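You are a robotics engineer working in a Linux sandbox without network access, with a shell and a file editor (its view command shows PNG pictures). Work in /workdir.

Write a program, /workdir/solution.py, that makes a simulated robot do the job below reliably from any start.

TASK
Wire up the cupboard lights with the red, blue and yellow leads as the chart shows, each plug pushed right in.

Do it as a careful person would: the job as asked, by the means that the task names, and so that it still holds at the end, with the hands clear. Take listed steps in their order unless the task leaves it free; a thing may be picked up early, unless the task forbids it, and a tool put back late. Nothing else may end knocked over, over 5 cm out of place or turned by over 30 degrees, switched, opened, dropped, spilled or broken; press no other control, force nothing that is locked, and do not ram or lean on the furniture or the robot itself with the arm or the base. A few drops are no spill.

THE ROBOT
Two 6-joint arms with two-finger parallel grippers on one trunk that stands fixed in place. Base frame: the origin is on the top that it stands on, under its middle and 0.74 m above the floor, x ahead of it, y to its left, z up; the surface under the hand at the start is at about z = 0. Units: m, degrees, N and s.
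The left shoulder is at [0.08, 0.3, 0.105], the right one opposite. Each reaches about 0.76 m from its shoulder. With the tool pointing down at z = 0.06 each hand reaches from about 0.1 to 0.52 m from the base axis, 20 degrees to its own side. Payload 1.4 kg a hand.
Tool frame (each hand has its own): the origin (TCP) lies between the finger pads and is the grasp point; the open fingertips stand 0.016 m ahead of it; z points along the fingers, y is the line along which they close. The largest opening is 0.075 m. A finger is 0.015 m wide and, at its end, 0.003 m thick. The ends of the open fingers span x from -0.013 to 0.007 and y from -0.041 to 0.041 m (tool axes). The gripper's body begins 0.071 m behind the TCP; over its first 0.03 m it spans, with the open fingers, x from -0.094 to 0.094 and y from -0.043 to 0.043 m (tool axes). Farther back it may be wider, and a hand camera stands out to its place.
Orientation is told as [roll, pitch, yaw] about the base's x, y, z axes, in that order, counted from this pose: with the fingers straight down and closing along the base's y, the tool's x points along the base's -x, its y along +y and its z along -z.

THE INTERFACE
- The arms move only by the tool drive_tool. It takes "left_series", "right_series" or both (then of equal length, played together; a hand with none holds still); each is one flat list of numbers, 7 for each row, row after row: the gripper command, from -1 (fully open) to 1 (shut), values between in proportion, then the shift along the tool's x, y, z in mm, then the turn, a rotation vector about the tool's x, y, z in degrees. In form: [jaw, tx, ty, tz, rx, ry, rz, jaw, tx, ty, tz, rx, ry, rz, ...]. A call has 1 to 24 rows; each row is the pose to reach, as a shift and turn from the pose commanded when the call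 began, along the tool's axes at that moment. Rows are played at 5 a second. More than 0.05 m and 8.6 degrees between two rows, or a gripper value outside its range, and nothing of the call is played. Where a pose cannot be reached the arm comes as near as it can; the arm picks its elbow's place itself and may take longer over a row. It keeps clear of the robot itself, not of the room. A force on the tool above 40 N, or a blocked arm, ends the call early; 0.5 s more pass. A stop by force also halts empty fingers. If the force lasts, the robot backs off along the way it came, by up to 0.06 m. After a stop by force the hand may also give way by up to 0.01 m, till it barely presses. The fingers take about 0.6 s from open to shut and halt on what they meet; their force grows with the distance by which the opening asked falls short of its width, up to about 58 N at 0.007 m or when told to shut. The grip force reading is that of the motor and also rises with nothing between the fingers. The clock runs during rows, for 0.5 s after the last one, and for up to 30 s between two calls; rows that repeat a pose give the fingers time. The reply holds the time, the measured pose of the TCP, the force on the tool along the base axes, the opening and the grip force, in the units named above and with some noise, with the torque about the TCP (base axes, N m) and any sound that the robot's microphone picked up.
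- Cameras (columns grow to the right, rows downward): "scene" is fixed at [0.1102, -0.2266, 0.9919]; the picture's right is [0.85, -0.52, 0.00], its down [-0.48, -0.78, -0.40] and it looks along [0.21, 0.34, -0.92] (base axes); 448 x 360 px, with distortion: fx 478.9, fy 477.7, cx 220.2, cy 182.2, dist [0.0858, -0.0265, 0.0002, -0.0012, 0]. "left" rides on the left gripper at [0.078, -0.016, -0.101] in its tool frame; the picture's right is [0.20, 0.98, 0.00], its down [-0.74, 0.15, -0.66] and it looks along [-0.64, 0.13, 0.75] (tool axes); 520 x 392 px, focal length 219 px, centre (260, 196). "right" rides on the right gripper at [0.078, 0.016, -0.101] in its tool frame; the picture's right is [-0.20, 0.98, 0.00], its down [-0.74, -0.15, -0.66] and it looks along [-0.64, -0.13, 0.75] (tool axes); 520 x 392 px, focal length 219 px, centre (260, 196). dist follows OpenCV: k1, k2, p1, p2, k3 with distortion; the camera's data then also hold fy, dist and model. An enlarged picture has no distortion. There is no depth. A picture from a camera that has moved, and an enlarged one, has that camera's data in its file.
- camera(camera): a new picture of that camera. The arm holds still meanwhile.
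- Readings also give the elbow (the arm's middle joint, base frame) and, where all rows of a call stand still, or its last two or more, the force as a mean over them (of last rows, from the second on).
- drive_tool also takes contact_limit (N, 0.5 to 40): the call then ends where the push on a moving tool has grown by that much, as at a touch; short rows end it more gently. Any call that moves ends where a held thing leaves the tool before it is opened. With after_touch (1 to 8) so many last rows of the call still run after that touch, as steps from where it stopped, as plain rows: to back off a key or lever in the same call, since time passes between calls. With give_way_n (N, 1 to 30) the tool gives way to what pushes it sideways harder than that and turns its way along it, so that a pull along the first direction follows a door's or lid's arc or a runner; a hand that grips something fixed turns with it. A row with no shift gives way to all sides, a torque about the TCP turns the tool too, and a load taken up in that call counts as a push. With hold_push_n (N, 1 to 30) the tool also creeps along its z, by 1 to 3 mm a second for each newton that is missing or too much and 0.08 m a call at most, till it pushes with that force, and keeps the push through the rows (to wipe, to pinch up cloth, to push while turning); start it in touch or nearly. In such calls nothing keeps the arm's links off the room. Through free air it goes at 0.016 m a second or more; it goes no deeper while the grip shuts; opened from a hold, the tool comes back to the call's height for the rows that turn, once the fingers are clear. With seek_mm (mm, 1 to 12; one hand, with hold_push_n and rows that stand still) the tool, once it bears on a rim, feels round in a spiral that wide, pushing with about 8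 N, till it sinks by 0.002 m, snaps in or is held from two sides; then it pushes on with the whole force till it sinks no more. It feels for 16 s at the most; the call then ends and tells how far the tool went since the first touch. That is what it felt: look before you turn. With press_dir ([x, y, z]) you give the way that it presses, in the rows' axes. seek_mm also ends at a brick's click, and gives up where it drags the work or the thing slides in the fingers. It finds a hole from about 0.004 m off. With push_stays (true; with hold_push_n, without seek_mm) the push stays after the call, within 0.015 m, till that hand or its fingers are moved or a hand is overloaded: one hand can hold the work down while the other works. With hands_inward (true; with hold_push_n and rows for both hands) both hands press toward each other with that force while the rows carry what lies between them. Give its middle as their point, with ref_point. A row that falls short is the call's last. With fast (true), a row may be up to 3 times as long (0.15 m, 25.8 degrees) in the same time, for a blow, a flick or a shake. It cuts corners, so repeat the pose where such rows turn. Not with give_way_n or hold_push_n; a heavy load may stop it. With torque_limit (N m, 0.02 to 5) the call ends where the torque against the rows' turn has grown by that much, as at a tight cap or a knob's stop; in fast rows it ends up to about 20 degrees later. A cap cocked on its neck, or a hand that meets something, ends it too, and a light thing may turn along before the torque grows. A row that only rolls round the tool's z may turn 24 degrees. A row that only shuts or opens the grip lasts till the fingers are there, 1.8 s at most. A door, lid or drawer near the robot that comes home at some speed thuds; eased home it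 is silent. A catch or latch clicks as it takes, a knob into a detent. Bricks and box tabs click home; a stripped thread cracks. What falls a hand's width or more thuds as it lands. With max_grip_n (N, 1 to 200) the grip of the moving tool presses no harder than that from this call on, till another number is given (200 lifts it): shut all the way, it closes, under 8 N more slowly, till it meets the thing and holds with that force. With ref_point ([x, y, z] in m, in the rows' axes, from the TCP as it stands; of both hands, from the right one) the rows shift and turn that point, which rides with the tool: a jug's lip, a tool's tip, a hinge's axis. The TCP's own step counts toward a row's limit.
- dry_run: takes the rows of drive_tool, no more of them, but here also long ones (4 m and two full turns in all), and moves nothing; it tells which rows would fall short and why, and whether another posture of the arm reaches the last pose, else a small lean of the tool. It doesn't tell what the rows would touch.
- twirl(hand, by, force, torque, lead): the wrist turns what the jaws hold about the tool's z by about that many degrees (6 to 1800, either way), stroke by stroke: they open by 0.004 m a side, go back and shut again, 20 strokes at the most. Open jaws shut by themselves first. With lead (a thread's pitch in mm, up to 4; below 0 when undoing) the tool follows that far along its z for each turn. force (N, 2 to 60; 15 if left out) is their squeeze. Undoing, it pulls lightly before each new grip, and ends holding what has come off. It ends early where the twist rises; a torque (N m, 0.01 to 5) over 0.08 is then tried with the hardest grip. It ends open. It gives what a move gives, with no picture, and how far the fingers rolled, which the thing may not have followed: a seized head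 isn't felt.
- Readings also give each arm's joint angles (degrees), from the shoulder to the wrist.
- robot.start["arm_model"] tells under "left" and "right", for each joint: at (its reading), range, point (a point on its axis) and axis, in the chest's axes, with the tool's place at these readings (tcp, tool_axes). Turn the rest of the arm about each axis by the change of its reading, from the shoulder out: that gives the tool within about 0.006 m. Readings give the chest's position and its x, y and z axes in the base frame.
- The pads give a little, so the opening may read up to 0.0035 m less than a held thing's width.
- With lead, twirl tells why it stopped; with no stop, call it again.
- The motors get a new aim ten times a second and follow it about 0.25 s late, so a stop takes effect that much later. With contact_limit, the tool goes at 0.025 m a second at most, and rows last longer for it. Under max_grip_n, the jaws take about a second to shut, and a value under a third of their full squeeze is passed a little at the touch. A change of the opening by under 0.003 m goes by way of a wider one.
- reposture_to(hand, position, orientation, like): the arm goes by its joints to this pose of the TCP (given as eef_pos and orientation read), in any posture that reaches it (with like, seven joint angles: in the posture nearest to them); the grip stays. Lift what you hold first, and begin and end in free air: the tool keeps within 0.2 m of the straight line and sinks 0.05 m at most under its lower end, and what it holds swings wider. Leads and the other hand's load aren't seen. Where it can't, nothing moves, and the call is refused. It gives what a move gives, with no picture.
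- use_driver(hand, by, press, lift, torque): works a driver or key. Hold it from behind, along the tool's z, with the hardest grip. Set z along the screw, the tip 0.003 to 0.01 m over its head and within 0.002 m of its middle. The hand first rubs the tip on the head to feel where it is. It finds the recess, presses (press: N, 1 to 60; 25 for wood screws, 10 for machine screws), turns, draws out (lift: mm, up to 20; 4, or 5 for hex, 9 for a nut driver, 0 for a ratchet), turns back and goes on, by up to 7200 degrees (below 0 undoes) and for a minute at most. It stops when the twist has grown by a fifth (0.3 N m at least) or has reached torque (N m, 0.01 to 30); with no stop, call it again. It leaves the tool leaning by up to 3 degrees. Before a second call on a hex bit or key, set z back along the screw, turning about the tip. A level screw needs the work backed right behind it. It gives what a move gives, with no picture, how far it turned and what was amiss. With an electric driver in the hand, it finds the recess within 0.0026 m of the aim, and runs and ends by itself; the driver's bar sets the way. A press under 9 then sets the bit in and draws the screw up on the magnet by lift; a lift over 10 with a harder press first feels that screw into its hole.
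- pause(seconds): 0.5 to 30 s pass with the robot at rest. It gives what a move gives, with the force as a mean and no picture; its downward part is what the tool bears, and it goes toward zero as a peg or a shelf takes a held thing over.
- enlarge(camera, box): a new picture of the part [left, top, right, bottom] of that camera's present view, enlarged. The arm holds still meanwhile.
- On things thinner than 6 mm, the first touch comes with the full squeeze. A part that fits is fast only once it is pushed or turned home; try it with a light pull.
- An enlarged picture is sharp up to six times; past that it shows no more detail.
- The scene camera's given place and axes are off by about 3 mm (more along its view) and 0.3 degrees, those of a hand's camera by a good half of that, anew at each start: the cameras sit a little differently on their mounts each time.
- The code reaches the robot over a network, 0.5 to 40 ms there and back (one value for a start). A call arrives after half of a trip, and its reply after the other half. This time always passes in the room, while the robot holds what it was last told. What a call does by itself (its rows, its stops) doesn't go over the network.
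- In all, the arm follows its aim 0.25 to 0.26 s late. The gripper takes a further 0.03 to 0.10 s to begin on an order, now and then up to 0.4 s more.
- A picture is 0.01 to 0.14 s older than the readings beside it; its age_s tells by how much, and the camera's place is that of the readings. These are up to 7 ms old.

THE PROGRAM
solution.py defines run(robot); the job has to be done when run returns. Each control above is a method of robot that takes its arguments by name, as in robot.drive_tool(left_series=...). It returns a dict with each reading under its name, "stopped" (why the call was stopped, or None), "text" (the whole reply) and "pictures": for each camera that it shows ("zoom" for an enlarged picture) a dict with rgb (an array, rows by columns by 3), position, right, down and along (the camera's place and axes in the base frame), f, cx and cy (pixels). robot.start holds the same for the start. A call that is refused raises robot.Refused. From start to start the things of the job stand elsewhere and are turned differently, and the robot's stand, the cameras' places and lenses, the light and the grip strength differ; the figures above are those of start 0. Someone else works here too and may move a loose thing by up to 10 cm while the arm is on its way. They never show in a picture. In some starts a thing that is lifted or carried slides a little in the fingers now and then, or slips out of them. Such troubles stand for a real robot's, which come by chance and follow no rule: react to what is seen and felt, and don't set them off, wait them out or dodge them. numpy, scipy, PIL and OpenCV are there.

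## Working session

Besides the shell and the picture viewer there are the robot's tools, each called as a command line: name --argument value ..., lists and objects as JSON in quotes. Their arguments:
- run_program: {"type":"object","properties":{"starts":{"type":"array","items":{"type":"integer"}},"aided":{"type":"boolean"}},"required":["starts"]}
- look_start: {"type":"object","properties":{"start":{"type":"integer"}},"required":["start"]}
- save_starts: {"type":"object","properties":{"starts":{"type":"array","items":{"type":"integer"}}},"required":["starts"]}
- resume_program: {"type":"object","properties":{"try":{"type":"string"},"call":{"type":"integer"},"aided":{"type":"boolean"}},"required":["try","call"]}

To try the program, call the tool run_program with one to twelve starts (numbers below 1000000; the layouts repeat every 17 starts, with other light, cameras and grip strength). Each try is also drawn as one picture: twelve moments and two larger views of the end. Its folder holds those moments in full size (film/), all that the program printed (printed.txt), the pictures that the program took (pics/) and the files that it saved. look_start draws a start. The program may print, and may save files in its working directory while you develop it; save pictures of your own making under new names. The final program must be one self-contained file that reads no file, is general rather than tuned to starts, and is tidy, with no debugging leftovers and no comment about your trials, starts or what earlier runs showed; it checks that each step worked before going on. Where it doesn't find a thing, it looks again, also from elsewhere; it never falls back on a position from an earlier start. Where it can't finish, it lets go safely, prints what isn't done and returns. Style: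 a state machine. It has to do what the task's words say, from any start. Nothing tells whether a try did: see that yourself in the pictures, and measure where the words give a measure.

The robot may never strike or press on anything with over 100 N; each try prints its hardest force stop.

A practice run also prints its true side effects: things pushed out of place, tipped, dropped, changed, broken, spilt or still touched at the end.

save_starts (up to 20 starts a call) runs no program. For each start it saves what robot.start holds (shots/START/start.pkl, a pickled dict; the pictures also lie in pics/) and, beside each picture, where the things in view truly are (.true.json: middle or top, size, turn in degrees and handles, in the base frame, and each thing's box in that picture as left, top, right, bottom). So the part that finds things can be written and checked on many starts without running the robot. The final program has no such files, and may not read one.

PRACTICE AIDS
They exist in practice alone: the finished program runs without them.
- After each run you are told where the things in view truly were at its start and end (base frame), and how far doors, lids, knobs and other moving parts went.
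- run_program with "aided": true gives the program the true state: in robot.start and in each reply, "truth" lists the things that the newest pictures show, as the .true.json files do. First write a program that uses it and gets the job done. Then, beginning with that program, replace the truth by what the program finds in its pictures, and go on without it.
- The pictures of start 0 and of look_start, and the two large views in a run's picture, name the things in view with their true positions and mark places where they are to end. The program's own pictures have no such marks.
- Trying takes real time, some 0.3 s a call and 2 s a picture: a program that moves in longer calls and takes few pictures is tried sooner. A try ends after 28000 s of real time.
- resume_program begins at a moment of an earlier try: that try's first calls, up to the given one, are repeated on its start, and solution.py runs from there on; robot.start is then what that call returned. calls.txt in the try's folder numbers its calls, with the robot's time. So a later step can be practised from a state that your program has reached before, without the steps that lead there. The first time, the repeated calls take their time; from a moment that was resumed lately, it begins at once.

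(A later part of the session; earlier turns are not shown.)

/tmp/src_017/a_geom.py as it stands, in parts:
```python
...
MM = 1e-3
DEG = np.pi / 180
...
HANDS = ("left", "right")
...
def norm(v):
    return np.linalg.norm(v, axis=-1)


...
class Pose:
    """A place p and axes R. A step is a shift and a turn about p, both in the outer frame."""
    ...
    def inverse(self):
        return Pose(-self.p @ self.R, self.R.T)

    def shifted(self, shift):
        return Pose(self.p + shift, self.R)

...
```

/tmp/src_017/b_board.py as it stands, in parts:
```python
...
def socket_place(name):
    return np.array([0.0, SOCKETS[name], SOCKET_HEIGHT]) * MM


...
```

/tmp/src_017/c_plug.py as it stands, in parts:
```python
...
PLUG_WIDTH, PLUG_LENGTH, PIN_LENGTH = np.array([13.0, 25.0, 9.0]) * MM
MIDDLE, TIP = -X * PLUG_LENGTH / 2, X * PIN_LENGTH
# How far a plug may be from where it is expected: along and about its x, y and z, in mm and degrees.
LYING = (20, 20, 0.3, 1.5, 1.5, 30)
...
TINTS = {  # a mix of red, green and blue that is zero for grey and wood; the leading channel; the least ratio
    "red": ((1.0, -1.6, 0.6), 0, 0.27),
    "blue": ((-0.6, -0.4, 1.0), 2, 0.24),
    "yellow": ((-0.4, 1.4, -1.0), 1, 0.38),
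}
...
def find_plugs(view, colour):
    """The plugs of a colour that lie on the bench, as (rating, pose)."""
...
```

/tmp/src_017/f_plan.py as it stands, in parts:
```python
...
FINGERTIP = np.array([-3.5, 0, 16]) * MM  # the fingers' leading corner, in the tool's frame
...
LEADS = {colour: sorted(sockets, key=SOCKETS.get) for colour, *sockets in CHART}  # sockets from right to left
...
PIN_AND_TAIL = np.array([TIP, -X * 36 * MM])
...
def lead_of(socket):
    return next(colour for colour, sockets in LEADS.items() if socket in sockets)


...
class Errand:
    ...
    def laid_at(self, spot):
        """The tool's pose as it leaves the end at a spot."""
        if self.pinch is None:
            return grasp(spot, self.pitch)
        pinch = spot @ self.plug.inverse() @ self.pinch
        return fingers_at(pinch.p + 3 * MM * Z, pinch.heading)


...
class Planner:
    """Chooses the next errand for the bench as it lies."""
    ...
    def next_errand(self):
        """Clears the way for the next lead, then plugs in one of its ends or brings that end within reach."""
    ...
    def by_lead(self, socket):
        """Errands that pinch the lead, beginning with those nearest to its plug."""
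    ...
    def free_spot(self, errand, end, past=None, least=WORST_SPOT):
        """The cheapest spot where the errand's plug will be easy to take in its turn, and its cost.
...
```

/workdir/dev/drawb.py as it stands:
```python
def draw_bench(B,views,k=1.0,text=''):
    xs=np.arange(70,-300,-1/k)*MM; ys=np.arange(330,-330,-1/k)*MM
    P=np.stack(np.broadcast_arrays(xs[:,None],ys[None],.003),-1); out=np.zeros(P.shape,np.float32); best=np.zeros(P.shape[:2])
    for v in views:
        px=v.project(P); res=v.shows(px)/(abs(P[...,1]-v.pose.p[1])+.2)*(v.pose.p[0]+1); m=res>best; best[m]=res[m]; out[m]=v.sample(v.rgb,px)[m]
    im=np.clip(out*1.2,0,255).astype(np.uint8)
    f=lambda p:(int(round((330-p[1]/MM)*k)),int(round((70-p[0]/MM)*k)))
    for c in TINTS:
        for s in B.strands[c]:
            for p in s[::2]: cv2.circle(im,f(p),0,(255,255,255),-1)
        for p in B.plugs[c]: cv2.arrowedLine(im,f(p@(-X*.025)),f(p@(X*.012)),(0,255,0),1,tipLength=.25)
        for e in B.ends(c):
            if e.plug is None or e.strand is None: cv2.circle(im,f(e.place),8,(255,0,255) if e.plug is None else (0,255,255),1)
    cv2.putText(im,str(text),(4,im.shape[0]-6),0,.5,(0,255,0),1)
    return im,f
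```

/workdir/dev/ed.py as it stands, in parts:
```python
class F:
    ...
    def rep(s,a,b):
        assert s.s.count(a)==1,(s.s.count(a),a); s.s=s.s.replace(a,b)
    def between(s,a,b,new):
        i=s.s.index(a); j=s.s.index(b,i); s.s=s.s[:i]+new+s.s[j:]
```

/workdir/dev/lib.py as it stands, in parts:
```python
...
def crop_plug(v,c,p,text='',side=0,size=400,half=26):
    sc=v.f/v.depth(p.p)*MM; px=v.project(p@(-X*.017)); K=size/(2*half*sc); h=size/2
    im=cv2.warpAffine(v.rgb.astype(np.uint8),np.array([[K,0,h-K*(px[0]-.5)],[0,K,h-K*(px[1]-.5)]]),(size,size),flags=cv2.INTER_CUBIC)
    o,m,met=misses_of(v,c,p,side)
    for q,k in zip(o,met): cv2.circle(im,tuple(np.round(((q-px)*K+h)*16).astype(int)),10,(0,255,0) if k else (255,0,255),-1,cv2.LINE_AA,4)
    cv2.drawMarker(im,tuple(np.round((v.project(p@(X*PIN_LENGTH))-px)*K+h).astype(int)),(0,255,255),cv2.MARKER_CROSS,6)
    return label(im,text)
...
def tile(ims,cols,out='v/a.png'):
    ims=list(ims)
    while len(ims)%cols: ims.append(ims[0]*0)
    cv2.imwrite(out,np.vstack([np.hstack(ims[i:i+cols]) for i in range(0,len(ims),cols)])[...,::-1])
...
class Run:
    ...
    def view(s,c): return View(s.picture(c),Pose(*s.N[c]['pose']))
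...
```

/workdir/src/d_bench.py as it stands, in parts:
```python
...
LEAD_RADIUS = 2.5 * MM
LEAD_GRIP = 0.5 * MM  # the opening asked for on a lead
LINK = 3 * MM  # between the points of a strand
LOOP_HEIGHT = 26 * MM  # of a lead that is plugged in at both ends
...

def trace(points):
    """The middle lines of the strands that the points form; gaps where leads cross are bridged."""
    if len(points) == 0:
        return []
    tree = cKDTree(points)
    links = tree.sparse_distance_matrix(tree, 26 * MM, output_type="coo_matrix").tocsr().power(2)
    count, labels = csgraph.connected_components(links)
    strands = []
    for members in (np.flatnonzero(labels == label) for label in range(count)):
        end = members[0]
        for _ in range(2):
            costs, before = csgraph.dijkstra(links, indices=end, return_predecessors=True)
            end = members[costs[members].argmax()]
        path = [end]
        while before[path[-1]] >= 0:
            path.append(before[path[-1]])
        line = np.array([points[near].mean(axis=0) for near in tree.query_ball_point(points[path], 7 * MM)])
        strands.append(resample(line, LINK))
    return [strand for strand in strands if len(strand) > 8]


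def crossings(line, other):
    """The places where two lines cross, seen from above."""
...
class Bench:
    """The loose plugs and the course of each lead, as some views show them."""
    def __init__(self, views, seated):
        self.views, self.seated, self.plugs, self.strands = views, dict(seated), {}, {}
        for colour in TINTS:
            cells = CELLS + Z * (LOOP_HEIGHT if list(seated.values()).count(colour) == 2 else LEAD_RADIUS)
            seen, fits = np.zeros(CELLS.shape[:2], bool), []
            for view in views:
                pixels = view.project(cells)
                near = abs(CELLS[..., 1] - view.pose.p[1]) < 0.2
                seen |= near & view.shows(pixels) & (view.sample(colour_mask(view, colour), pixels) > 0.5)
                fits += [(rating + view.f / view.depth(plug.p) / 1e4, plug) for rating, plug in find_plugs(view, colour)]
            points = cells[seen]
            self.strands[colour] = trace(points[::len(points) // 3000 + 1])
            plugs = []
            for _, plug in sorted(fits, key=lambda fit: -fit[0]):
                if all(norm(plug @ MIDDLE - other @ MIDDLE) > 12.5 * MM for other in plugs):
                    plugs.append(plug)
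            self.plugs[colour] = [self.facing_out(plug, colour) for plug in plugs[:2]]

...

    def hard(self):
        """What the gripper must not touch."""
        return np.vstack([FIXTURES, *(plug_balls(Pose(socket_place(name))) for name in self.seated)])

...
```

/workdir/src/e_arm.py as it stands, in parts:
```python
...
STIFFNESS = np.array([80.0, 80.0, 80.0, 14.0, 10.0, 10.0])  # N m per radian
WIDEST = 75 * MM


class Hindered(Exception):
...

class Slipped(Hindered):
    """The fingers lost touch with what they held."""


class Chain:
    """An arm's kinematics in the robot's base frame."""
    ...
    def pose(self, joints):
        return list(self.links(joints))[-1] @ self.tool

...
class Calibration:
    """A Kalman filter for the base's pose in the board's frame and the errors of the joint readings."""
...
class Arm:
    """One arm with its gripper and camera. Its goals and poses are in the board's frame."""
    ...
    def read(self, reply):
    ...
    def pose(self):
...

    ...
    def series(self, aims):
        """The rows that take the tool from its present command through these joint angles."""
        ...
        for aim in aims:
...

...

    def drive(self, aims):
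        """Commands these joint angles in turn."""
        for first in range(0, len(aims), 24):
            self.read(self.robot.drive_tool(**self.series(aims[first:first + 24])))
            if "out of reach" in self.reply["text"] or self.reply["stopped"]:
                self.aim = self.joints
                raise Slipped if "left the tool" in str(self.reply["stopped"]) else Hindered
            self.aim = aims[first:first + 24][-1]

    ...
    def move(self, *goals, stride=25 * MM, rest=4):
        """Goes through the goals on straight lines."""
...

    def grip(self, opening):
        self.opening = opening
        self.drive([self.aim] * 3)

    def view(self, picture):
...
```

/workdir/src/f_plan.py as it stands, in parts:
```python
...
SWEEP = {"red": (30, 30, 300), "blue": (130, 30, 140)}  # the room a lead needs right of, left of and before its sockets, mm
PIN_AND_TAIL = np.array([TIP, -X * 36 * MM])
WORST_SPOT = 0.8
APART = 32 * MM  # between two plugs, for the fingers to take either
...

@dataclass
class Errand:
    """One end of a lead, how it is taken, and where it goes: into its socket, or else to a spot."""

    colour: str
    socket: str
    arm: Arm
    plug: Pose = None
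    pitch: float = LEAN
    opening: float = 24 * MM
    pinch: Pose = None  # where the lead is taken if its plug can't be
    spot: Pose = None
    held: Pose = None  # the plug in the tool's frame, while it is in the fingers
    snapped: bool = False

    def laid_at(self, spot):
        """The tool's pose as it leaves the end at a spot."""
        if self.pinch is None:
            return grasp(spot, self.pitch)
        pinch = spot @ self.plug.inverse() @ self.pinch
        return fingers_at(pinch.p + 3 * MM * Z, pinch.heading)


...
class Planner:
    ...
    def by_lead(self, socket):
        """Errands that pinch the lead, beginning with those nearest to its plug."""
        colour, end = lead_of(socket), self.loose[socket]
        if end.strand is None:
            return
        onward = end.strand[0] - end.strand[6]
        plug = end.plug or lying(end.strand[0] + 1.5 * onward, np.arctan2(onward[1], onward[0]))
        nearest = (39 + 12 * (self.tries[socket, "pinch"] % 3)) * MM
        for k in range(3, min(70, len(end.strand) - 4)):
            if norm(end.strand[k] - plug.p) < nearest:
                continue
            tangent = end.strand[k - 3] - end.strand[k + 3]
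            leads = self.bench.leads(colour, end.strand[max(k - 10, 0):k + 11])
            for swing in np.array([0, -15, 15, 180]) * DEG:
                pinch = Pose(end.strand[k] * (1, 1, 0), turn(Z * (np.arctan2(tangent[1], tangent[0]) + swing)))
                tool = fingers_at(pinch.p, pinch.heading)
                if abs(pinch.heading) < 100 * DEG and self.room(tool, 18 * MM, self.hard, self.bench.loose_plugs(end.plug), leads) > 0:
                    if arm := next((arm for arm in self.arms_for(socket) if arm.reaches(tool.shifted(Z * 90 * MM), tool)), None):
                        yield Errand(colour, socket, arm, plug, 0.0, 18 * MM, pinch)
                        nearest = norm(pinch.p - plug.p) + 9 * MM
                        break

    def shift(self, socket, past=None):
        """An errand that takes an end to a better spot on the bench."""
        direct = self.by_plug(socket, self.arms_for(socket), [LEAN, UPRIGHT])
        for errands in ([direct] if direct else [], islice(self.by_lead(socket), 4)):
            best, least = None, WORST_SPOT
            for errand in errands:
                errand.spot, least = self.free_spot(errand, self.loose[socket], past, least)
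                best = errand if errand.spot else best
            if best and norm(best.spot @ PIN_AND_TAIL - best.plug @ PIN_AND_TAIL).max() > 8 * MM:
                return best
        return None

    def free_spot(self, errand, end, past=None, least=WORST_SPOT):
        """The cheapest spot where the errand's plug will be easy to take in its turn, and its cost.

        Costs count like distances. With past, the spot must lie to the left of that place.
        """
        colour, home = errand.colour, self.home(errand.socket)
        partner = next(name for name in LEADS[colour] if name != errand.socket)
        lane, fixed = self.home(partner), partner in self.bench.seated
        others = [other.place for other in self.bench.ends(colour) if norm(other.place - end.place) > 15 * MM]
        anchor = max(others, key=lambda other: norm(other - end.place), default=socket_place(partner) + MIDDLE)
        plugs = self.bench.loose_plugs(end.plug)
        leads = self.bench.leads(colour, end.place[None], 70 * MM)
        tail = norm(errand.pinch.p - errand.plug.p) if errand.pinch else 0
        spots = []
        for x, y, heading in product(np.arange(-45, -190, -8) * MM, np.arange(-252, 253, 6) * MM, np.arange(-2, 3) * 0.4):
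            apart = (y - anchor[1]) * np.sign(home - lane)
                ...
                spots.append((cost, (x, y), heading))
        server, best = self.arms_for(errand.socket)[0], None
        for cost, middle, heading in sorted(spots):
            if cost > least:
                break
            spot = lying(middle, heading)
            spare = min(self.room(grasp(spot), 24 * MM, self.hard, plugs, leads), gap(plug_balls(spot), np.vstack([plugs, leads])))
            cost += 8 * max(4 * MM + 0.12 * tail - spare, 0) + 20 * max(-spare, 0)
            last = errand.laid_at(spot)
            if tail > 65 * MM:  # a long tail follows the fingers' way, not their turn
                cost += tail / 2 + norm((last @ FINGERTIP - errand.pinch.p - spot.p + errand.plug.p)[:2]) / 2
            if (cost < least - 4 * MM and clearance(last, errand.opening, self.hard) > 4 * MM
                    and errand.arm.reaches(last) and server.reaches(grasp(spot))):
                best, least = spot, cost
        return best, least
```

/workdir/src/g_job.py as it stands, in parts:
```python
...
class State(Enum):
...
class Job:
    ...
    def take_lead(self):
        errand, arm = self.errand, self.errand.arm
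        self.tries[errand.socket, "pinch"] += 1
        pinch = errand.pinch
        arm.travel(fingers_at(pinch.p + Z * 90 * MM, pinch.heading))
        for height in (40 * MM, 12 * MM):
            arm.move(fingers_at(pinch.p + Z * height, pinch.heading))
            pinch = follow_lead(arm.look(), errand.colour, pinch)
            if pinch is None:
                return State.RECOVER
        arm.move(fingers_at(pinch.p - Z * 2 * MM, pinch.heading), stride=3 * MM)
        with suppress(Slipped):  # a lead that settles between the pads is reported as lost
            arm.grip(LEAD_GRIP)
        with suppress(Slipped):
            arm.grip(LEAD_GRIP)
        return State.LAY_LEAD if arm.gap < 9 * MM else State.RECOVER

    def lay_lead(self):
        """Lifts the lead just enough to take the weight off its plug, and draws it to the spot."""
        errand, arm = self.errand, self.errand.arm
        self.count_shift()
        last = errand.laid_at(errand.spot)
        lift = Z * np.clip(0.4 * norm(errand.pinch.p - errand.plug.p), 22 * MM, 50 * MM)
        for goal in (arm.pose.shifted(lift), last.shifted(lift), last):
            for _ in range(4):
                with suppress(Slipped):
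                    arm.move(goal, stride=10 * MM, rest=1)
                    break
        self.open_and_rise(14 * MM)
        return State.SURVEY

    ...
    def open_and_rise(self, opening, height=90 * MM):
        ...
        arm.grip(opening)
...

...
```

View /workdir/v/a.png

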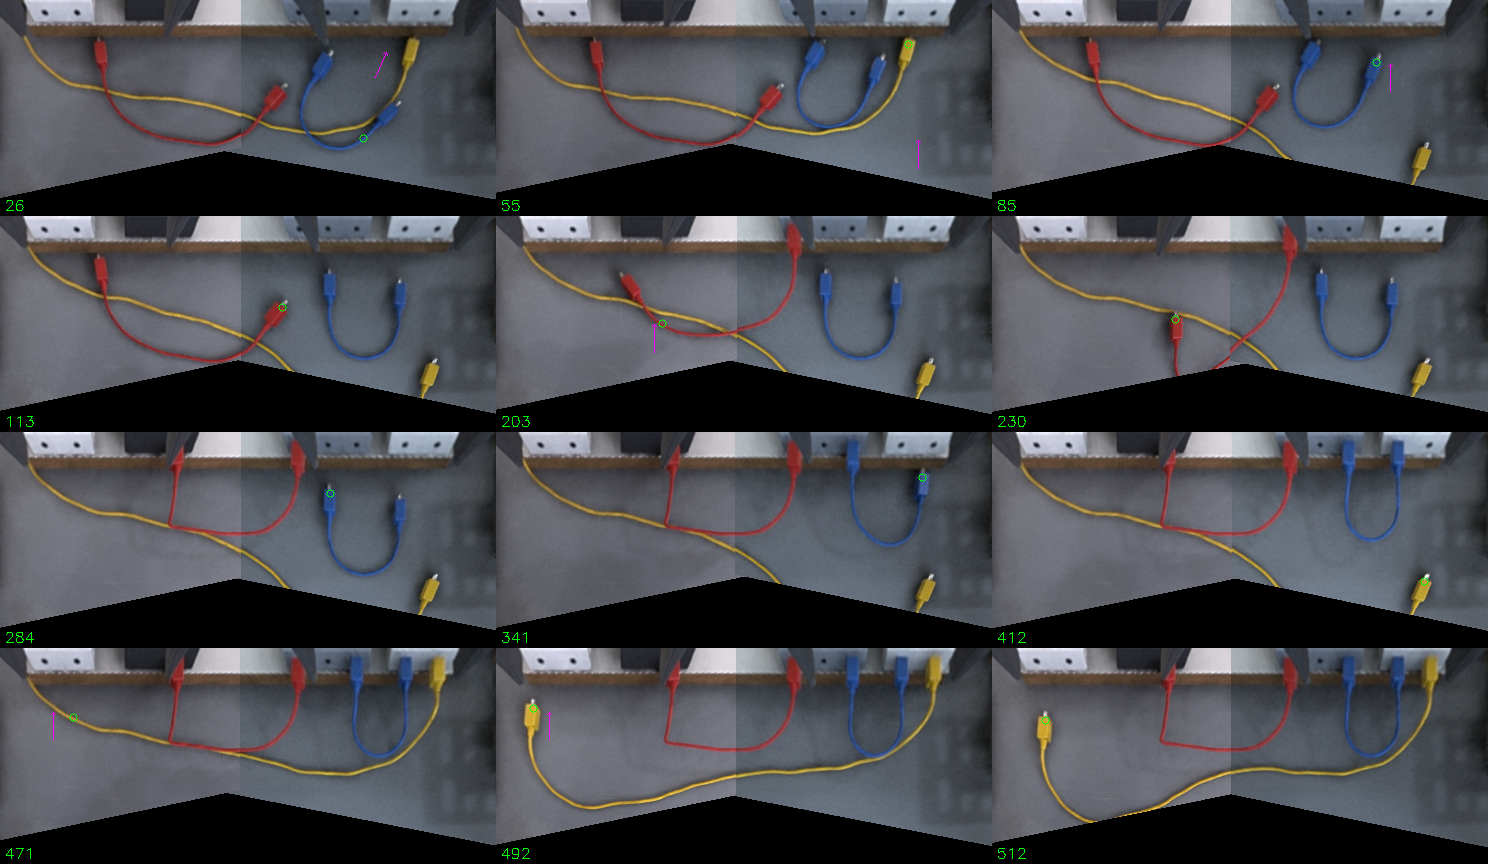

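```bash
cd /workdir && cat dev/tplan.py; cat dev/lib.py | head -50; cat dev/ed.py
```

```text
exec(open('/workdir/dev/lib.py').read()); exec(open('/workdir/dev/drawb.py').read())
S=pickle.load(open('/tmp/S.pkl','rb')); ims=[]
for s in sorted(S):
    d=S[s]; st=pickle.load(open('shots/%d/start.pkl'%(s-17),'rb'))
    class Rb:
        start=st; n=0
        @staticmethod
        def dry_run(**k): Rb.n+=1; return dict(text='')
    cal=Calibration(Pose(*d['base'])); arms=[Arm(Rb,h,cal) for h in HANDS]
    vs=[View(d['views'][i][2],Pose(*d['views'][i][3])) for i in (0,3,6,9)]
    B=Bench(vs,{}); im,f=draw_bench(B,vs,.6,s-17); t0=time.time(); tries=Counter(); out=[]
    for step in range(16):
        col=next((c for c in LEADS if any(n not in B.seated for n in LEADS[c])),None)
        if not col: break
        e=Planner(arms,B,tries).next_errand()
        if not e: out.append('NONE '+col); break
        if e.spot:
            tries[e.socket,'shift']+=1
            src=e.pinch.p if e.pinch else e.plug@MIDDLE
            out.append('%s%s%s%d%s>(%d,%d,%d)'%(e.colour[0],e.arm.hand[0].upper(),'pinch%d/'%(norm(e.pinch.p-e.plug.p)/MM) if e.pinch else '',e.opening/MM,'U' if e.pitch>0 else '',*((e.spot@MIDDLE)[:2]/MM),e.spot.heading/DEG))
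            cv2.line(im,f(src),f(e.spot@MIDDLE),(255,128,255),1); cv2.arrowedLine(im,f(e.spot@(-X*.025)),f(e.spot@TIP),(255,0,255),2)
            B.plugs[e.colour]=[p for p in B.plugs[e.colour] if p is not e.plug]+[e.spot]
        else:
            out.append('%s%s%d'%(e.colour[0],e.arm.hand[0].upper(),e.opening/MM)); B.plugs[e.colour]=[p for p in B.plugs[e.colour] if p is not e.plug]; B.seated[e.socket]=e.colour
        if e.pinch: B.plugs[e.colour]=[p for p in B.plugs[e.colour] if p is e.spot or norm(p.p-e.plug.p)>.03]
        if e.spot: B.snares=(lambda old,c: lambda u,l: old(u,l) and c not in (u,) )(B.snares,e.colour) if e.socket in ('switch IN','switch OUT') or (e.colour=='blue' and s==21) else B.snares
        if e.pinch and e.colour=='yellow': B.strands[e.colour]=[x for x in (q[q[:,1]*np.sign(e.plug.p[1])<.2] for q in B.strands[e.colour]) if len(x)>8]
        if e.plug: B.strands[e.colour]=[x for x in (q[norm(q-e.plug.p)>.06] for q in B.strands[e.colour]) if len(x)>8]
    print(s-17,' '.join(out),'%.1fs'%(time.time()-t0),Rb.n); ims.append(im)
tile(ims,4)
import glob,pickle,sys,time,json
exec(''.join(open(f).read() for f in sorted(glob.glob('/workdir/src/[a-y]_*.py'))),globals())
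np.set_printoptions(precision=2,suppress=True,linewidth=200)
def misses_of(v,c,p,side=0):
    pl,o,n=plug_outline(v,p,side); sc=v.f/v.depth(p.p)*MM
    m,met=edge_misses(v,c,o,n,max(.7*sc,2),max(.4*sc,2)); return o,m/sc,met
def crop_plug(v,c,p,text='',side=0,size=400,half=26):
    sc=v.f/v.depth(p.p)*MM; px=v.project(p@(-X*.017)); K=size/(2*half*sc); h=size/2
    im=cv2.warpAffine(v.rgb.astype(np.uint8),np.array([[K,0,h-K*(px[0]-.5)],[0,K,h-K*(px[1]-.5)]]),(size,size),flags=cv2.INTER_CUBIC)
    o,m,met=misses_of(v,c,p,side)
    for q,k in zip(o,met): cv2.circle(im,tuple(np.round(((q-px)*K+h)*16).astype(int)),10,(0,255,0) if k else (255,0,255),-1,cv2.LINE_AA,4)
    cv2.drawMarker(im,tuple(np.round((v.project(p@(X*PIN_LENGTH))-px)*K+h).astype(int)),(0,255,255),cv2.MARKER_CROSS,6)
    return label(im,text)
def draw_plug(im,view,plug,k=1,col=(0,255,0)):
    pl,o,n=plug_outline(view,plug)
    for p in o[::2]: cv2.circle(im,tuple(np.round((p*k-.5)*16).astype(int)),8,col,-1,cv2.LINE_AA,4)
    p=view.project(plug@(X*PIN_LENGTH)); cv2.drawMarker(im,tuple(np.round(p*k-.5).astype(int)),(0,255,255),cv2.MARKER_CROSS,6)
def tile(ims,cols,out='v/a.png'):
    ims=list(ims)
    while len(ims)%cols: ims.append(ims[0]*0)
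    cv2.imwrite(out,np.vstack([np.hstack(ims[i:i+cols]) for i in range(0,len(ims),cols)])[...,::-1])
def label(im,t):
    im=np.ascontiguousarray(im[::-1,::-1]); cv2.putText(im,str(t),(4,16),0,.55,(0,255,0),1); return im
class Run:
    def __init__(s,run):
        s.d='/workdir/runs/'+run; s.log=pickle.load(open(s.d+'/log.pkl','rb')); s.notes=pickle.load(open(s.d+'/notes.pkl','rb'))
        s.N={n['call']:n for n in s.notes if 'pose' in n}
        files=sorted((f for f in glob.glob(s.d+'/pics/*.png') if not f.split('/')[-1].startswith('000')),key=lambda f:int(f.split('/')[-1].split('_')[0]))
        s.file=dict(zip([i for i,(n,k,o) in enumerate(s.log) if n in('camera','enlarge')],files))
    def picture(s,c):
        return dict(list(s.log[c][2]['pictures'].values())[0],rgb=np.ascontiguousarray(cv2.imread(s.file[c])[...,::-1]))
    def view(s,c): return View(s.picture(c),Pose(*s.N[c]['pose']))
    def truth(s,c,what='plug'):
        base=Pose(*s.N[c]['base']); return [(t['name'],np.round(base@np.array(t['centre'])/MM),t.get('tilt')) for t in s.log[c][2].get('truth',[]) if what in t['name']]
class F:
    def __init__(s,p): s.p='/workdir/'+p; s.s=open(s.p).read()
    def __enter__(s): return s
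    def __exit__(s,t,*a):
        if t is None: open(s.p,'w').write(s.s)
    def rep(s,a,b):
        assert s.s.count(a)==1,(s.s.count(a),a); s.s=s.s.replace(a,b)
    def between(s,a,b,new):
        i=s.s.index(a); j=s.s.index(b,i); s.s=s.s[:i]+new+s.s[j:]
```

```bash
cd /workdir && cat > dev/replan.py <<'E'
# replan.py [all|pinch] runs...: plans again from the recorded surveys
exec(open('/workdir/dev/lib.py').read())
from multiprocessing import Pool
def benches(run,only):
    R=Run(run); last=0; T=open(R.d+'/trace.txt').read().split('\n')
    for n in R.notes:
        if 'errand' not in n: continue
        lines=[l for l in T if l.split()[:1]==[str(n['call'])] and 'ERRAND' in l]
        starts=[int(l.split()[0]) for l in T if l.endswith('-> SURVEY') and int(l.split()[0])<n['call']]
        cs=[c for c in R.N if starts[-1]<c<=n['call'] and R.log[c][0]=='camera']
        if only=='pinch' and 'pinch None' in lines[0]: continue
        class Rb:
            start=R.log[0][2]
            @staticmethod
            def dry_run(**k): return dict(text='')
        cal=Calibration(Pose(*R.N[cs[-1]]['base'])); arms=[Arm(Rb,h,cal) for h in HANDS]
        yield n['call'],arms,Bench([R.view(c) for c in cs],n['seated']),n['errand']
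def P(p): return '(%d,%d,h%d)'%(*(p.p[:2]/MM),p.heading/DEG) if p else '-'
def work(run):
    out=[]
    for call,arms,B,old in benches(run,sys.argv[1]):
        t=time.time(); e=Planner(arms,B,Counter()).next_errand()
        osp=old and old['spot'] and Pose(*old['spot'])
        same=e and old and norm((e.pinch or e.plug).p-old['src'])<.008 and (bool(osp)==bool(e.spot)) and (not osp or norm(osp.p-e.spot.p)<.009)
        if not same: out.append('%s %d old %s>%s new %s %.1fs'%(run,call,old and np.round(old['src'][:2]/MM),P(osp),e and '%s %s %s pinch %s > %s'%(e.colour,e.socket,P(e.plug),P(e.pinch),P(e.spot)),time.time()-t))
    return out
if __name__=='__main__':
    with Pool(4) as p:
        for o in p.imap(work,[r.split('/')[-1] for r in sys.argv[2:]]):
            for l in o: print(l)
E
nproc; python3 - <<'E'
import sys; sys.argv=['x','all']
src=open('/workdir/dev/replan.py').read().split("def P(")[0]; exec(src)
for run in ['018_start72','018_start79','018_start76','018_start81','018_start69']:
    out={c:[] for c in TINTS}
    for call,arms,B,old in benches(run,'all'):
        for c in TINTS:
            if len(B.plugs[c])==2 and len(B.strands[c])==1: out[c].append(round(len(B.strands[c][0])*3))
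    print(run,out)
E
```

```text
2
018_start72 {'red': [348, 351, 348, 351], 'blue': [255, 261, 261, 255, 255, 255, 255], 'yellow': []}
018_start79 {'red': [351], 'blue': [255, 249, 246, 246, 246], 'yellow': [654]}
018_start76 {'red': [348, 348, 348], 'blue': [255, 255, 249, 255, 249], 'yellow': []}
018_start81 {'red': [], 'blue': [249, 246, 243, 243, 240, 243], 'yellow': []}
018_start69 {'red': [342, 339, 336, 342], 'blue': [252, 249, 249], 'yellow': [606]}
```

```bash
cd /workdir && python3 - <<'E'
exec(open('/workdir/dev/ed.py').read())
with F('src/d_bench.py') as f:
    f.rep('LEAD_GRIP = 0.5 * MM  # the opening asked for on a lead\n','LEAD_LENGTHS = {"red": 340 * MM, "blue": 245 * MM, "yellow": 660 * MM}  # between the faces of the plugs\n')
    f.rep('''    def hard(self):
''','''    def crossed(self, colour, line):
        """How often the other leads cross a line."""
        return sum(len(crossings(line, strand)) for other in TINTS if other != colour for strand in self.strands[other])

    def hard(self):
''')
with F('src/f_plan.py') as f:
    f.rep('''    pinch: Pose = None  # where the lead is taken if its plug can't be
''','''    pinch: Pose = None  # where the lead is taken if its plug can't be
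    tail: np.ndarray = None  # the lead, from its plug to a little beyond the pinch
''')
    f.rep("18 * MM, pinch)\n","18 * MM, pinch, end.strand[:k + 9])\n")
    f.rep('''        partner = next(name for name in LEADS[colour] if name != errand.socket)
''','''        partner = other_end(errand.socket)
''')
    f.rep('''@dataclass
class Errand''','''def other_end(socket):
    return next(name for name in LEADS[lead_of(socket)] if name != socket)


@dataclass
class Errand''')
    f.rep('''            last = errand.laid_at(spot)
            if tail > 65 * MM:  # a long tail follows the fingers' way, not their turn
                cost += tail / 2 + norm((last @ FINGERTIP - errand.pinch.p - spot.p + errand.plug.p)[:2]) / 2
''','''            cost += self.dragging(errand, spot) if errand.pinch else 0
            last = errand.laid_at(spot)
''')
    f.s+='''
    def dragging(self, errand, spot):
        """The further cost of taking an end to a spot by its lead."""
        plug, pinch, partner = errand.plug, errand.pinch.p, other_end(errand.socket)
        carried = spot @ plug.inverse()
        cost = 0.15 * self.bench.crossed(errand.colour, errand.tail[:-6])  # the fingers would be in another's loop
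        if norm(pinch - plug.p) > 65 * MM:  # a long tail follows the fingers' way, not their turn
            cost += (norm(pinch - plug.p) + norm((carried @ pinch - pinch - spot.p + plug.p)[:2])) / 2
        if partner in self.bench.seated:  # the lead must stay slack
            needed = len(errand.tail) * LINK + norm(carried @ errand.tail[-1] - socket_place(partner) - BOOT) + norm(BOOT)
            cost += 10 * max(needed + 10 * MM - LEAD_LENGTHS[errand.colour], 0)
        return cost
'''
    f.rep('PIN_AND_TAIL = np.array([TIP, -X * 36 * MM])\n','')
    f.rep('norm(best.spot @ PIN_AND_TAIL - best.plug @ PIN_AND_TAIL)','norm(best.spot @ (TIP, BOOT) - best.plug @ (TIP, BOOT))')
with F('src/c_plug.py') as f:
    f.rep('MIDDLE, TIP = -X * PLUG_LENGTH / 2, X * PIN_LENGTH\n','TIP, MIDDLE, BOOT = X * PIN_LENGTH, -X * PLUG_LENGTH / 2, -X * 36 * MM  # the lead leaves at the boot\n')
with F('src/e_arm.py') as f:
    f.rep('''class Slipped(Hindered):
    """The fingers lost touch with what they held."""


''','')
    f.rep('''raise Slipped if "left the tool" in str(self.reply["stopped"]) else Hindered''','raise Hindered')
    f.rep('def drive(self, aims):','def drive(self, aims, **options):')
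    f.rep('self.robot.drive_tool(**self.series(aims[first:first + 24]))','self.robot.drive_tool(**self.series(aims[first:first + 24]), **options)')
    f.rep('''    def grip(self, opening):
        self.opening = opening
        self.drive([self.aim] * 3)
''','''    def grip(self, opening, force=FULL_GRIP):
        self.opening = opening
        self.drive([self.aim] * 3, max_grip_n=force)
''')
    f.rep('WIDEST = 75 * MM\n','WIDEST = 75 * MM\nFULL_GRIP, LEAD_GRIP = 200, 20  # N\n')
with F('src/g_job.py') as f:
    f.between('''        with suppress(Slipped):  # a lead''','''        return State.LAY_LEAD''','''        arm.grip(0, LEAD_GRIP)
''')
    f.between('''        for goal in (arm.pose.shifted(lift)''','''        self.open_and_rise(14''','''        arm.move(arm.pose.shifted(lift), last.shifted(lift), last, stride=10 * MM, rest=1)
''')
E
time python3 dev/replan.py pinch runs/018_* runs/016_*
```

```text
018_start55 190 old [-96.  90.]>(-96,114,h0) new red driver OUT (-38,143,h36) pinch (-95,89,h63) > (-33,82,h22) 18.6s
018_start69 199 old [-107. -212.]>(-156,-117,h45) new yellow light B LINK (30,-276,h0) pinch (-107,-212,h-79) > (-180,-213,h45) 20.0s
018_start69 422 old [ -95. -232.]>(-48,-210,h0) new blue light B IN (-55,-267,h-40) pinch (-87,-240,h-42) > (-48,-210,h0) 0.7s
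018_start72 203 old [-94.  92.]>(-104,102,h0) new red driver OUT (-39,140,h36) pinch (-94,92,h43) > (-33,88,h22) 17.8s
018_start78 106 old [-108. -239.]>(-145,-175,h22) new yellow light B LINK (-18,-268,h-1) pinch (-108,-239,h-56) > (-145,-217,h22) 5.4s
018_start80 337 old [-105.  244.]>(-48,234,h0) new yellow light A IN (-52,254,h12) pinch (-93,247,h0) > (-48,234,h0) 0.7s
018_start81 344 old [-93. 247.]>(-48,234,h0) new yellow light A IN (-42,256,h11) pinch (-81,250,h-4) > (-48,234,h0) 0.8s
016_start40 223 old [-186. -250.]>(-177,-163,h22) new yellow light B LINK (-71,-287,h1) pinch (-186,-249,h-59) > (-177,-193,h22) 2.7s
016_start47 143 old [-99. -33.]>(-52,44,h45) new red driver OUT (-113,148,h59) pinch (-127,12,h-63) > (-52,98,h45) 12.3s
016_start48 65 old [-149. -241.]>(-169,-139,h22) new yellow light B LINK (-30,-259,h10) pinch (-148,-241,h-33) > (-176,-246,h0) 3.4s
016_start49 150 old [-150. -241.]>(-32,-240,h0) new yellow light B LINK (-33,-273,h4) pinch (-150,-241,h-71) > (-180,-231,h45) 4.4s
real	0m55.909s
user	1m42.568s
sys	0m0.590s
```

```bash
cd /workdir && python3 - <<'E'
import sys; sys.argv=['x','all']
src=open('/workdir/dev/replan.py').read().split("def work(")[0]; exec(src)
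for run,c0 in [('018_start69',199),('017_start69',293),('017_start52',289),('018_start77',237),('017_start60',278)]:
    for call,arms,B,old in benches(run,'pinch'):
        if abs(call-c0)>2: continue
        Pl=Planner(arms,B,Counter())
        for e in islice(Pl.by_lead('light B LINK'),6):
            s,c=Pl.free_spot(e,Pl.loose[e.socket])
            print(run,call,P(e.plug),P(e.pinch),'crossed',B.crossed('yellow',e.tail[:-6]),P(s),'%.2f'%c)
E
python3 dev/sv.py 018_start77 3 0 330
```

```text
018_start69 199 (30,-276,h0) (-107,-212,h-79) crossed 1 (-180,-213,h45) 0.44
018_start69 199 (30,-276,h0) (-112,-198,h-77) crossed 1 (-180,-213,h45) 0.45
018_start69 199 (30,-276,h0) (-114,-183,h-65) crossed 1 (-180,-213,h45) 0.46
018_start69 199 (30,-276,h0) (-117,-168,h-66) crossed 1 (-180,-201,h45) 0.48
018_start69 199 (30,-276,h0) (-121,-141,h-71) crossed 2 - 0.80
017_start69 293 (29,-277,h-2) (-91,-239,h-74) crossed 0 (-145,-217,h22) 0.20
017_start69 293 (29,-277,h-2) (-98,-226,h-60) crossed 0 (-145,-217,h22) 0.22
017_start69 293 (29,-277,h-2) (-116,-176,h-66) crossed 1 (-172,-201,h45) 0.47
017_start69 293 (29,-277,h-2) (-118,-161,h-66) crossed 1 (-172,-195,h45) 0.48
017_start69 293 (29,-277,h-2) (-120,-146,h-69) crossed 1 (-156,-201,h45) 0.56
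017_start69 293 (29,-277,h-2) (-120,-131,h87) crossed 1 (-152,-228,h0) 0.37
017_start52 289 (30,-277,h-2) (-90,-240,h-73) crossed 0 (-145,-217,h22) 0.20
017_start52 289 (30,-277,h-2) (-98,-227,h-60) crossed 0 (-145,-217,h22) 0.22
017_start52 289 (30,-277,h-2) (-116,-177,h-66) crossed 1 (-172,-201,h45) 0.46
017_start52 289 (30,-277,h-2) (-118,-162,h-66) crossed 1 (-172,-195,h45) 0.48
017_start52 289 (30,-277,h-2) (-120,-147,h-69) crossed 1 (-156,-201,h45) 0.56
017_start52 289 (30,-277,h-2) (-120,-132,h86) crossed 1 (-152,-228,h0) 0.37
018_start77 236 (27,-308,h-14) (-75,-243,h-82) crossed 0 (-145,-217,h22) 0.22
018_start77 236 (27,-308,h-14) (-80,-232,h-64) crossed 0 (-144,-240,h0) 0.22
018_start77 236 (27,-308,h-14) (-85,-221,h-72) crossed 0 (-145,-211,h22) 0.24
018_start77 236 (27,-308,h-14) (-87,-207,h97) crossed 0 (-144,-228,h0) 0.19
018_start77 236 (27,-308,h-14) (-90,-177,h-69) crossed 1 (-145,-211,h22) 0.42
018_start77 236 (27,-308,h-14) (-92,-165,h97) crossed 1 (-144,-228,h0) 0.37
017_start60 278 (27,-311,h-17) (-76,-241,h-81) crossed 0 (-145,-217,h22) 0.22
017_start60 278 (27,-311,h-17) (-82,-230,h-66) crossed 0 (-145,-217,h22) 0.24
017_start60 278 (27,-311,h-17) (-85,-219,h-76) crossed 0 (-145,-211,h22) 0.24
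017_start60 278 (27,-311,h-17) (-88,-207,h98) crossed 0 (-144,-228,h0) 0.20
017_start60 278 (27,-311,h-17) (-91,-177,h-69) crossed 1 (-145,-211,h22) 0.42
017_start60 278 (27,-311,h-17) (-92,-165,h-69) crossed 1 (-180,-207,h45) 0.50
```

View /workdir/v/a.png

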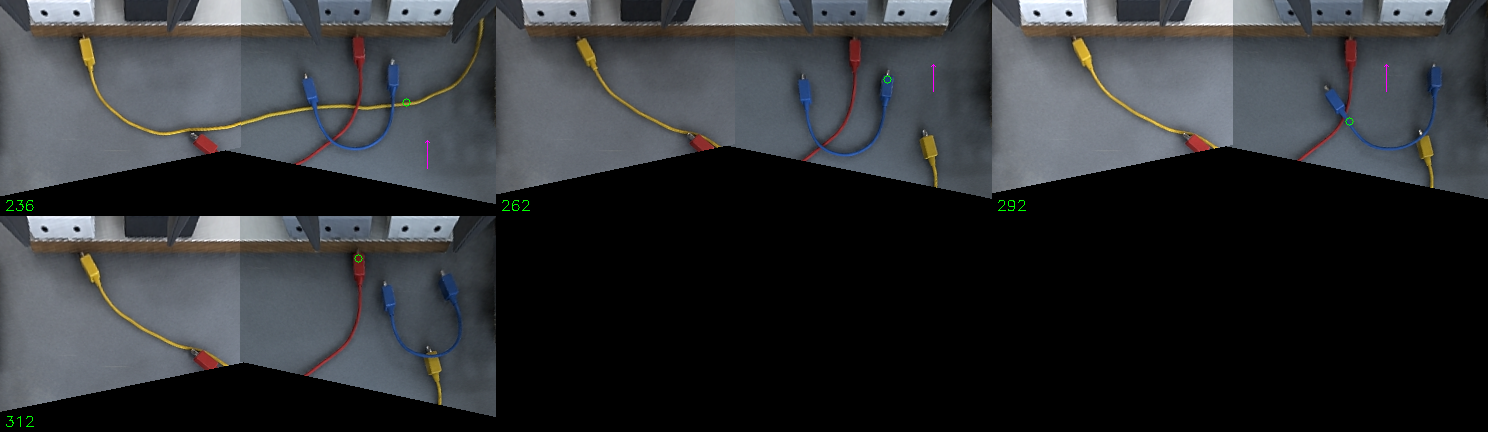

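```bash
cd /workdir && python3 - <<'E'
import glob,re,numpy as np
for r in sorted(glob.glob('runs/01[678]_*')):
    for l in open(r+'/trace.txt'):
        if ' plugs {' in l:
            d=eval(l[l.index('{'):])
            for c,v in d.items():
                if len(v)==2:
                    p=[np.array(re.search(r'\[(.*)\]',x).group(1).split(),float) for x in v]
                    if np.linalg.norm(p[0]-p[1])<50: print(r[-11:],l.split()[0],c,v)
E
python3 - <<'E'
exec(open('/workdir/dev/lib.py').read())
R=Run('018_start69'); ims=[]
for c in R.N:
    if 36<c<=45 and R.log[c][0]=='camera':
        v=R.view(c)
        for r,p in find_plugs(v,'yellow'): print(c,'%.2f'%r,p.p/MM,p.heading/DEG); ims.append(crop_plug(v,'yellow',p,'%d %.2f'%(c,r),size=300,half=40))
tile(ims,4)
E
```

```text
017_start60 385 blue ['[ -49.9 -192.6    6.5] h0', '[ -40.3 -240.8    6.5] h20']
017_start60 453 blue ['[ -49.4 -192.8    6.5] h0', '[ -39.9 -241.2    6.5] h19']
017_start60 500 blue ['[ -49.6 -193.     6.5] h-0', '[ -39.9 -241.3    6.5] h19']
018_start69 45 yellow ['[-78.3 214.6   6.5] h23', '[-118.5  205.5    6.5] h-176']
40 0.72 [-118.51  205.48    6.5 ] -175.59610184670402
```

View /workdir/v/a.png

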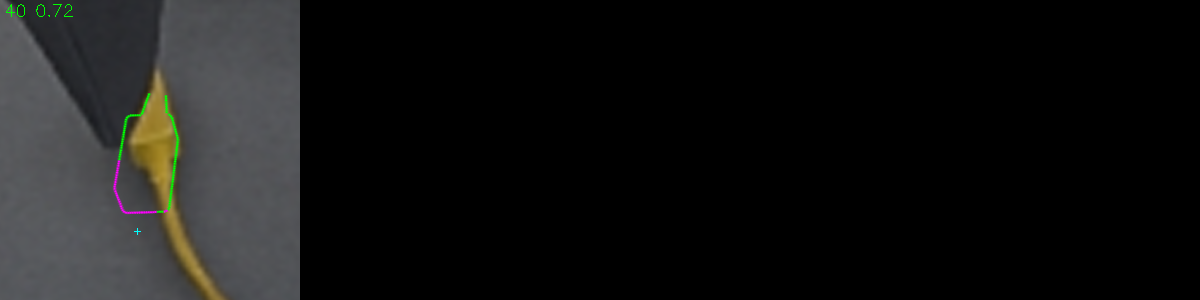

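```bash
cd /workdir && python3 - <<'E'
exec(open('/workdir/dev/ed.py').read())
with F('src/d_bench.py') as f:
    f.rep('''                if all(norm(plug @ MIDDLE - other @ MIDDLE) > 12.5 * MM for other in plugs):
''','''                if not any(overlap(plug, other) for other in plugs):
''')
    f.rep('''def trace(points):''','''def overlap(plug, other):
    along, across, _ = abs(other.inverse() @ plug @ MIDDLE - MIDDLE)
    return along < PLUG_LENGTH and across < PLUG_WIDTH - 2 * MM


def trace(points):''')
E
grep -n "Slipped" src/*.py dev/logger.py; ./mk.sh
```

```text
(no output)
```

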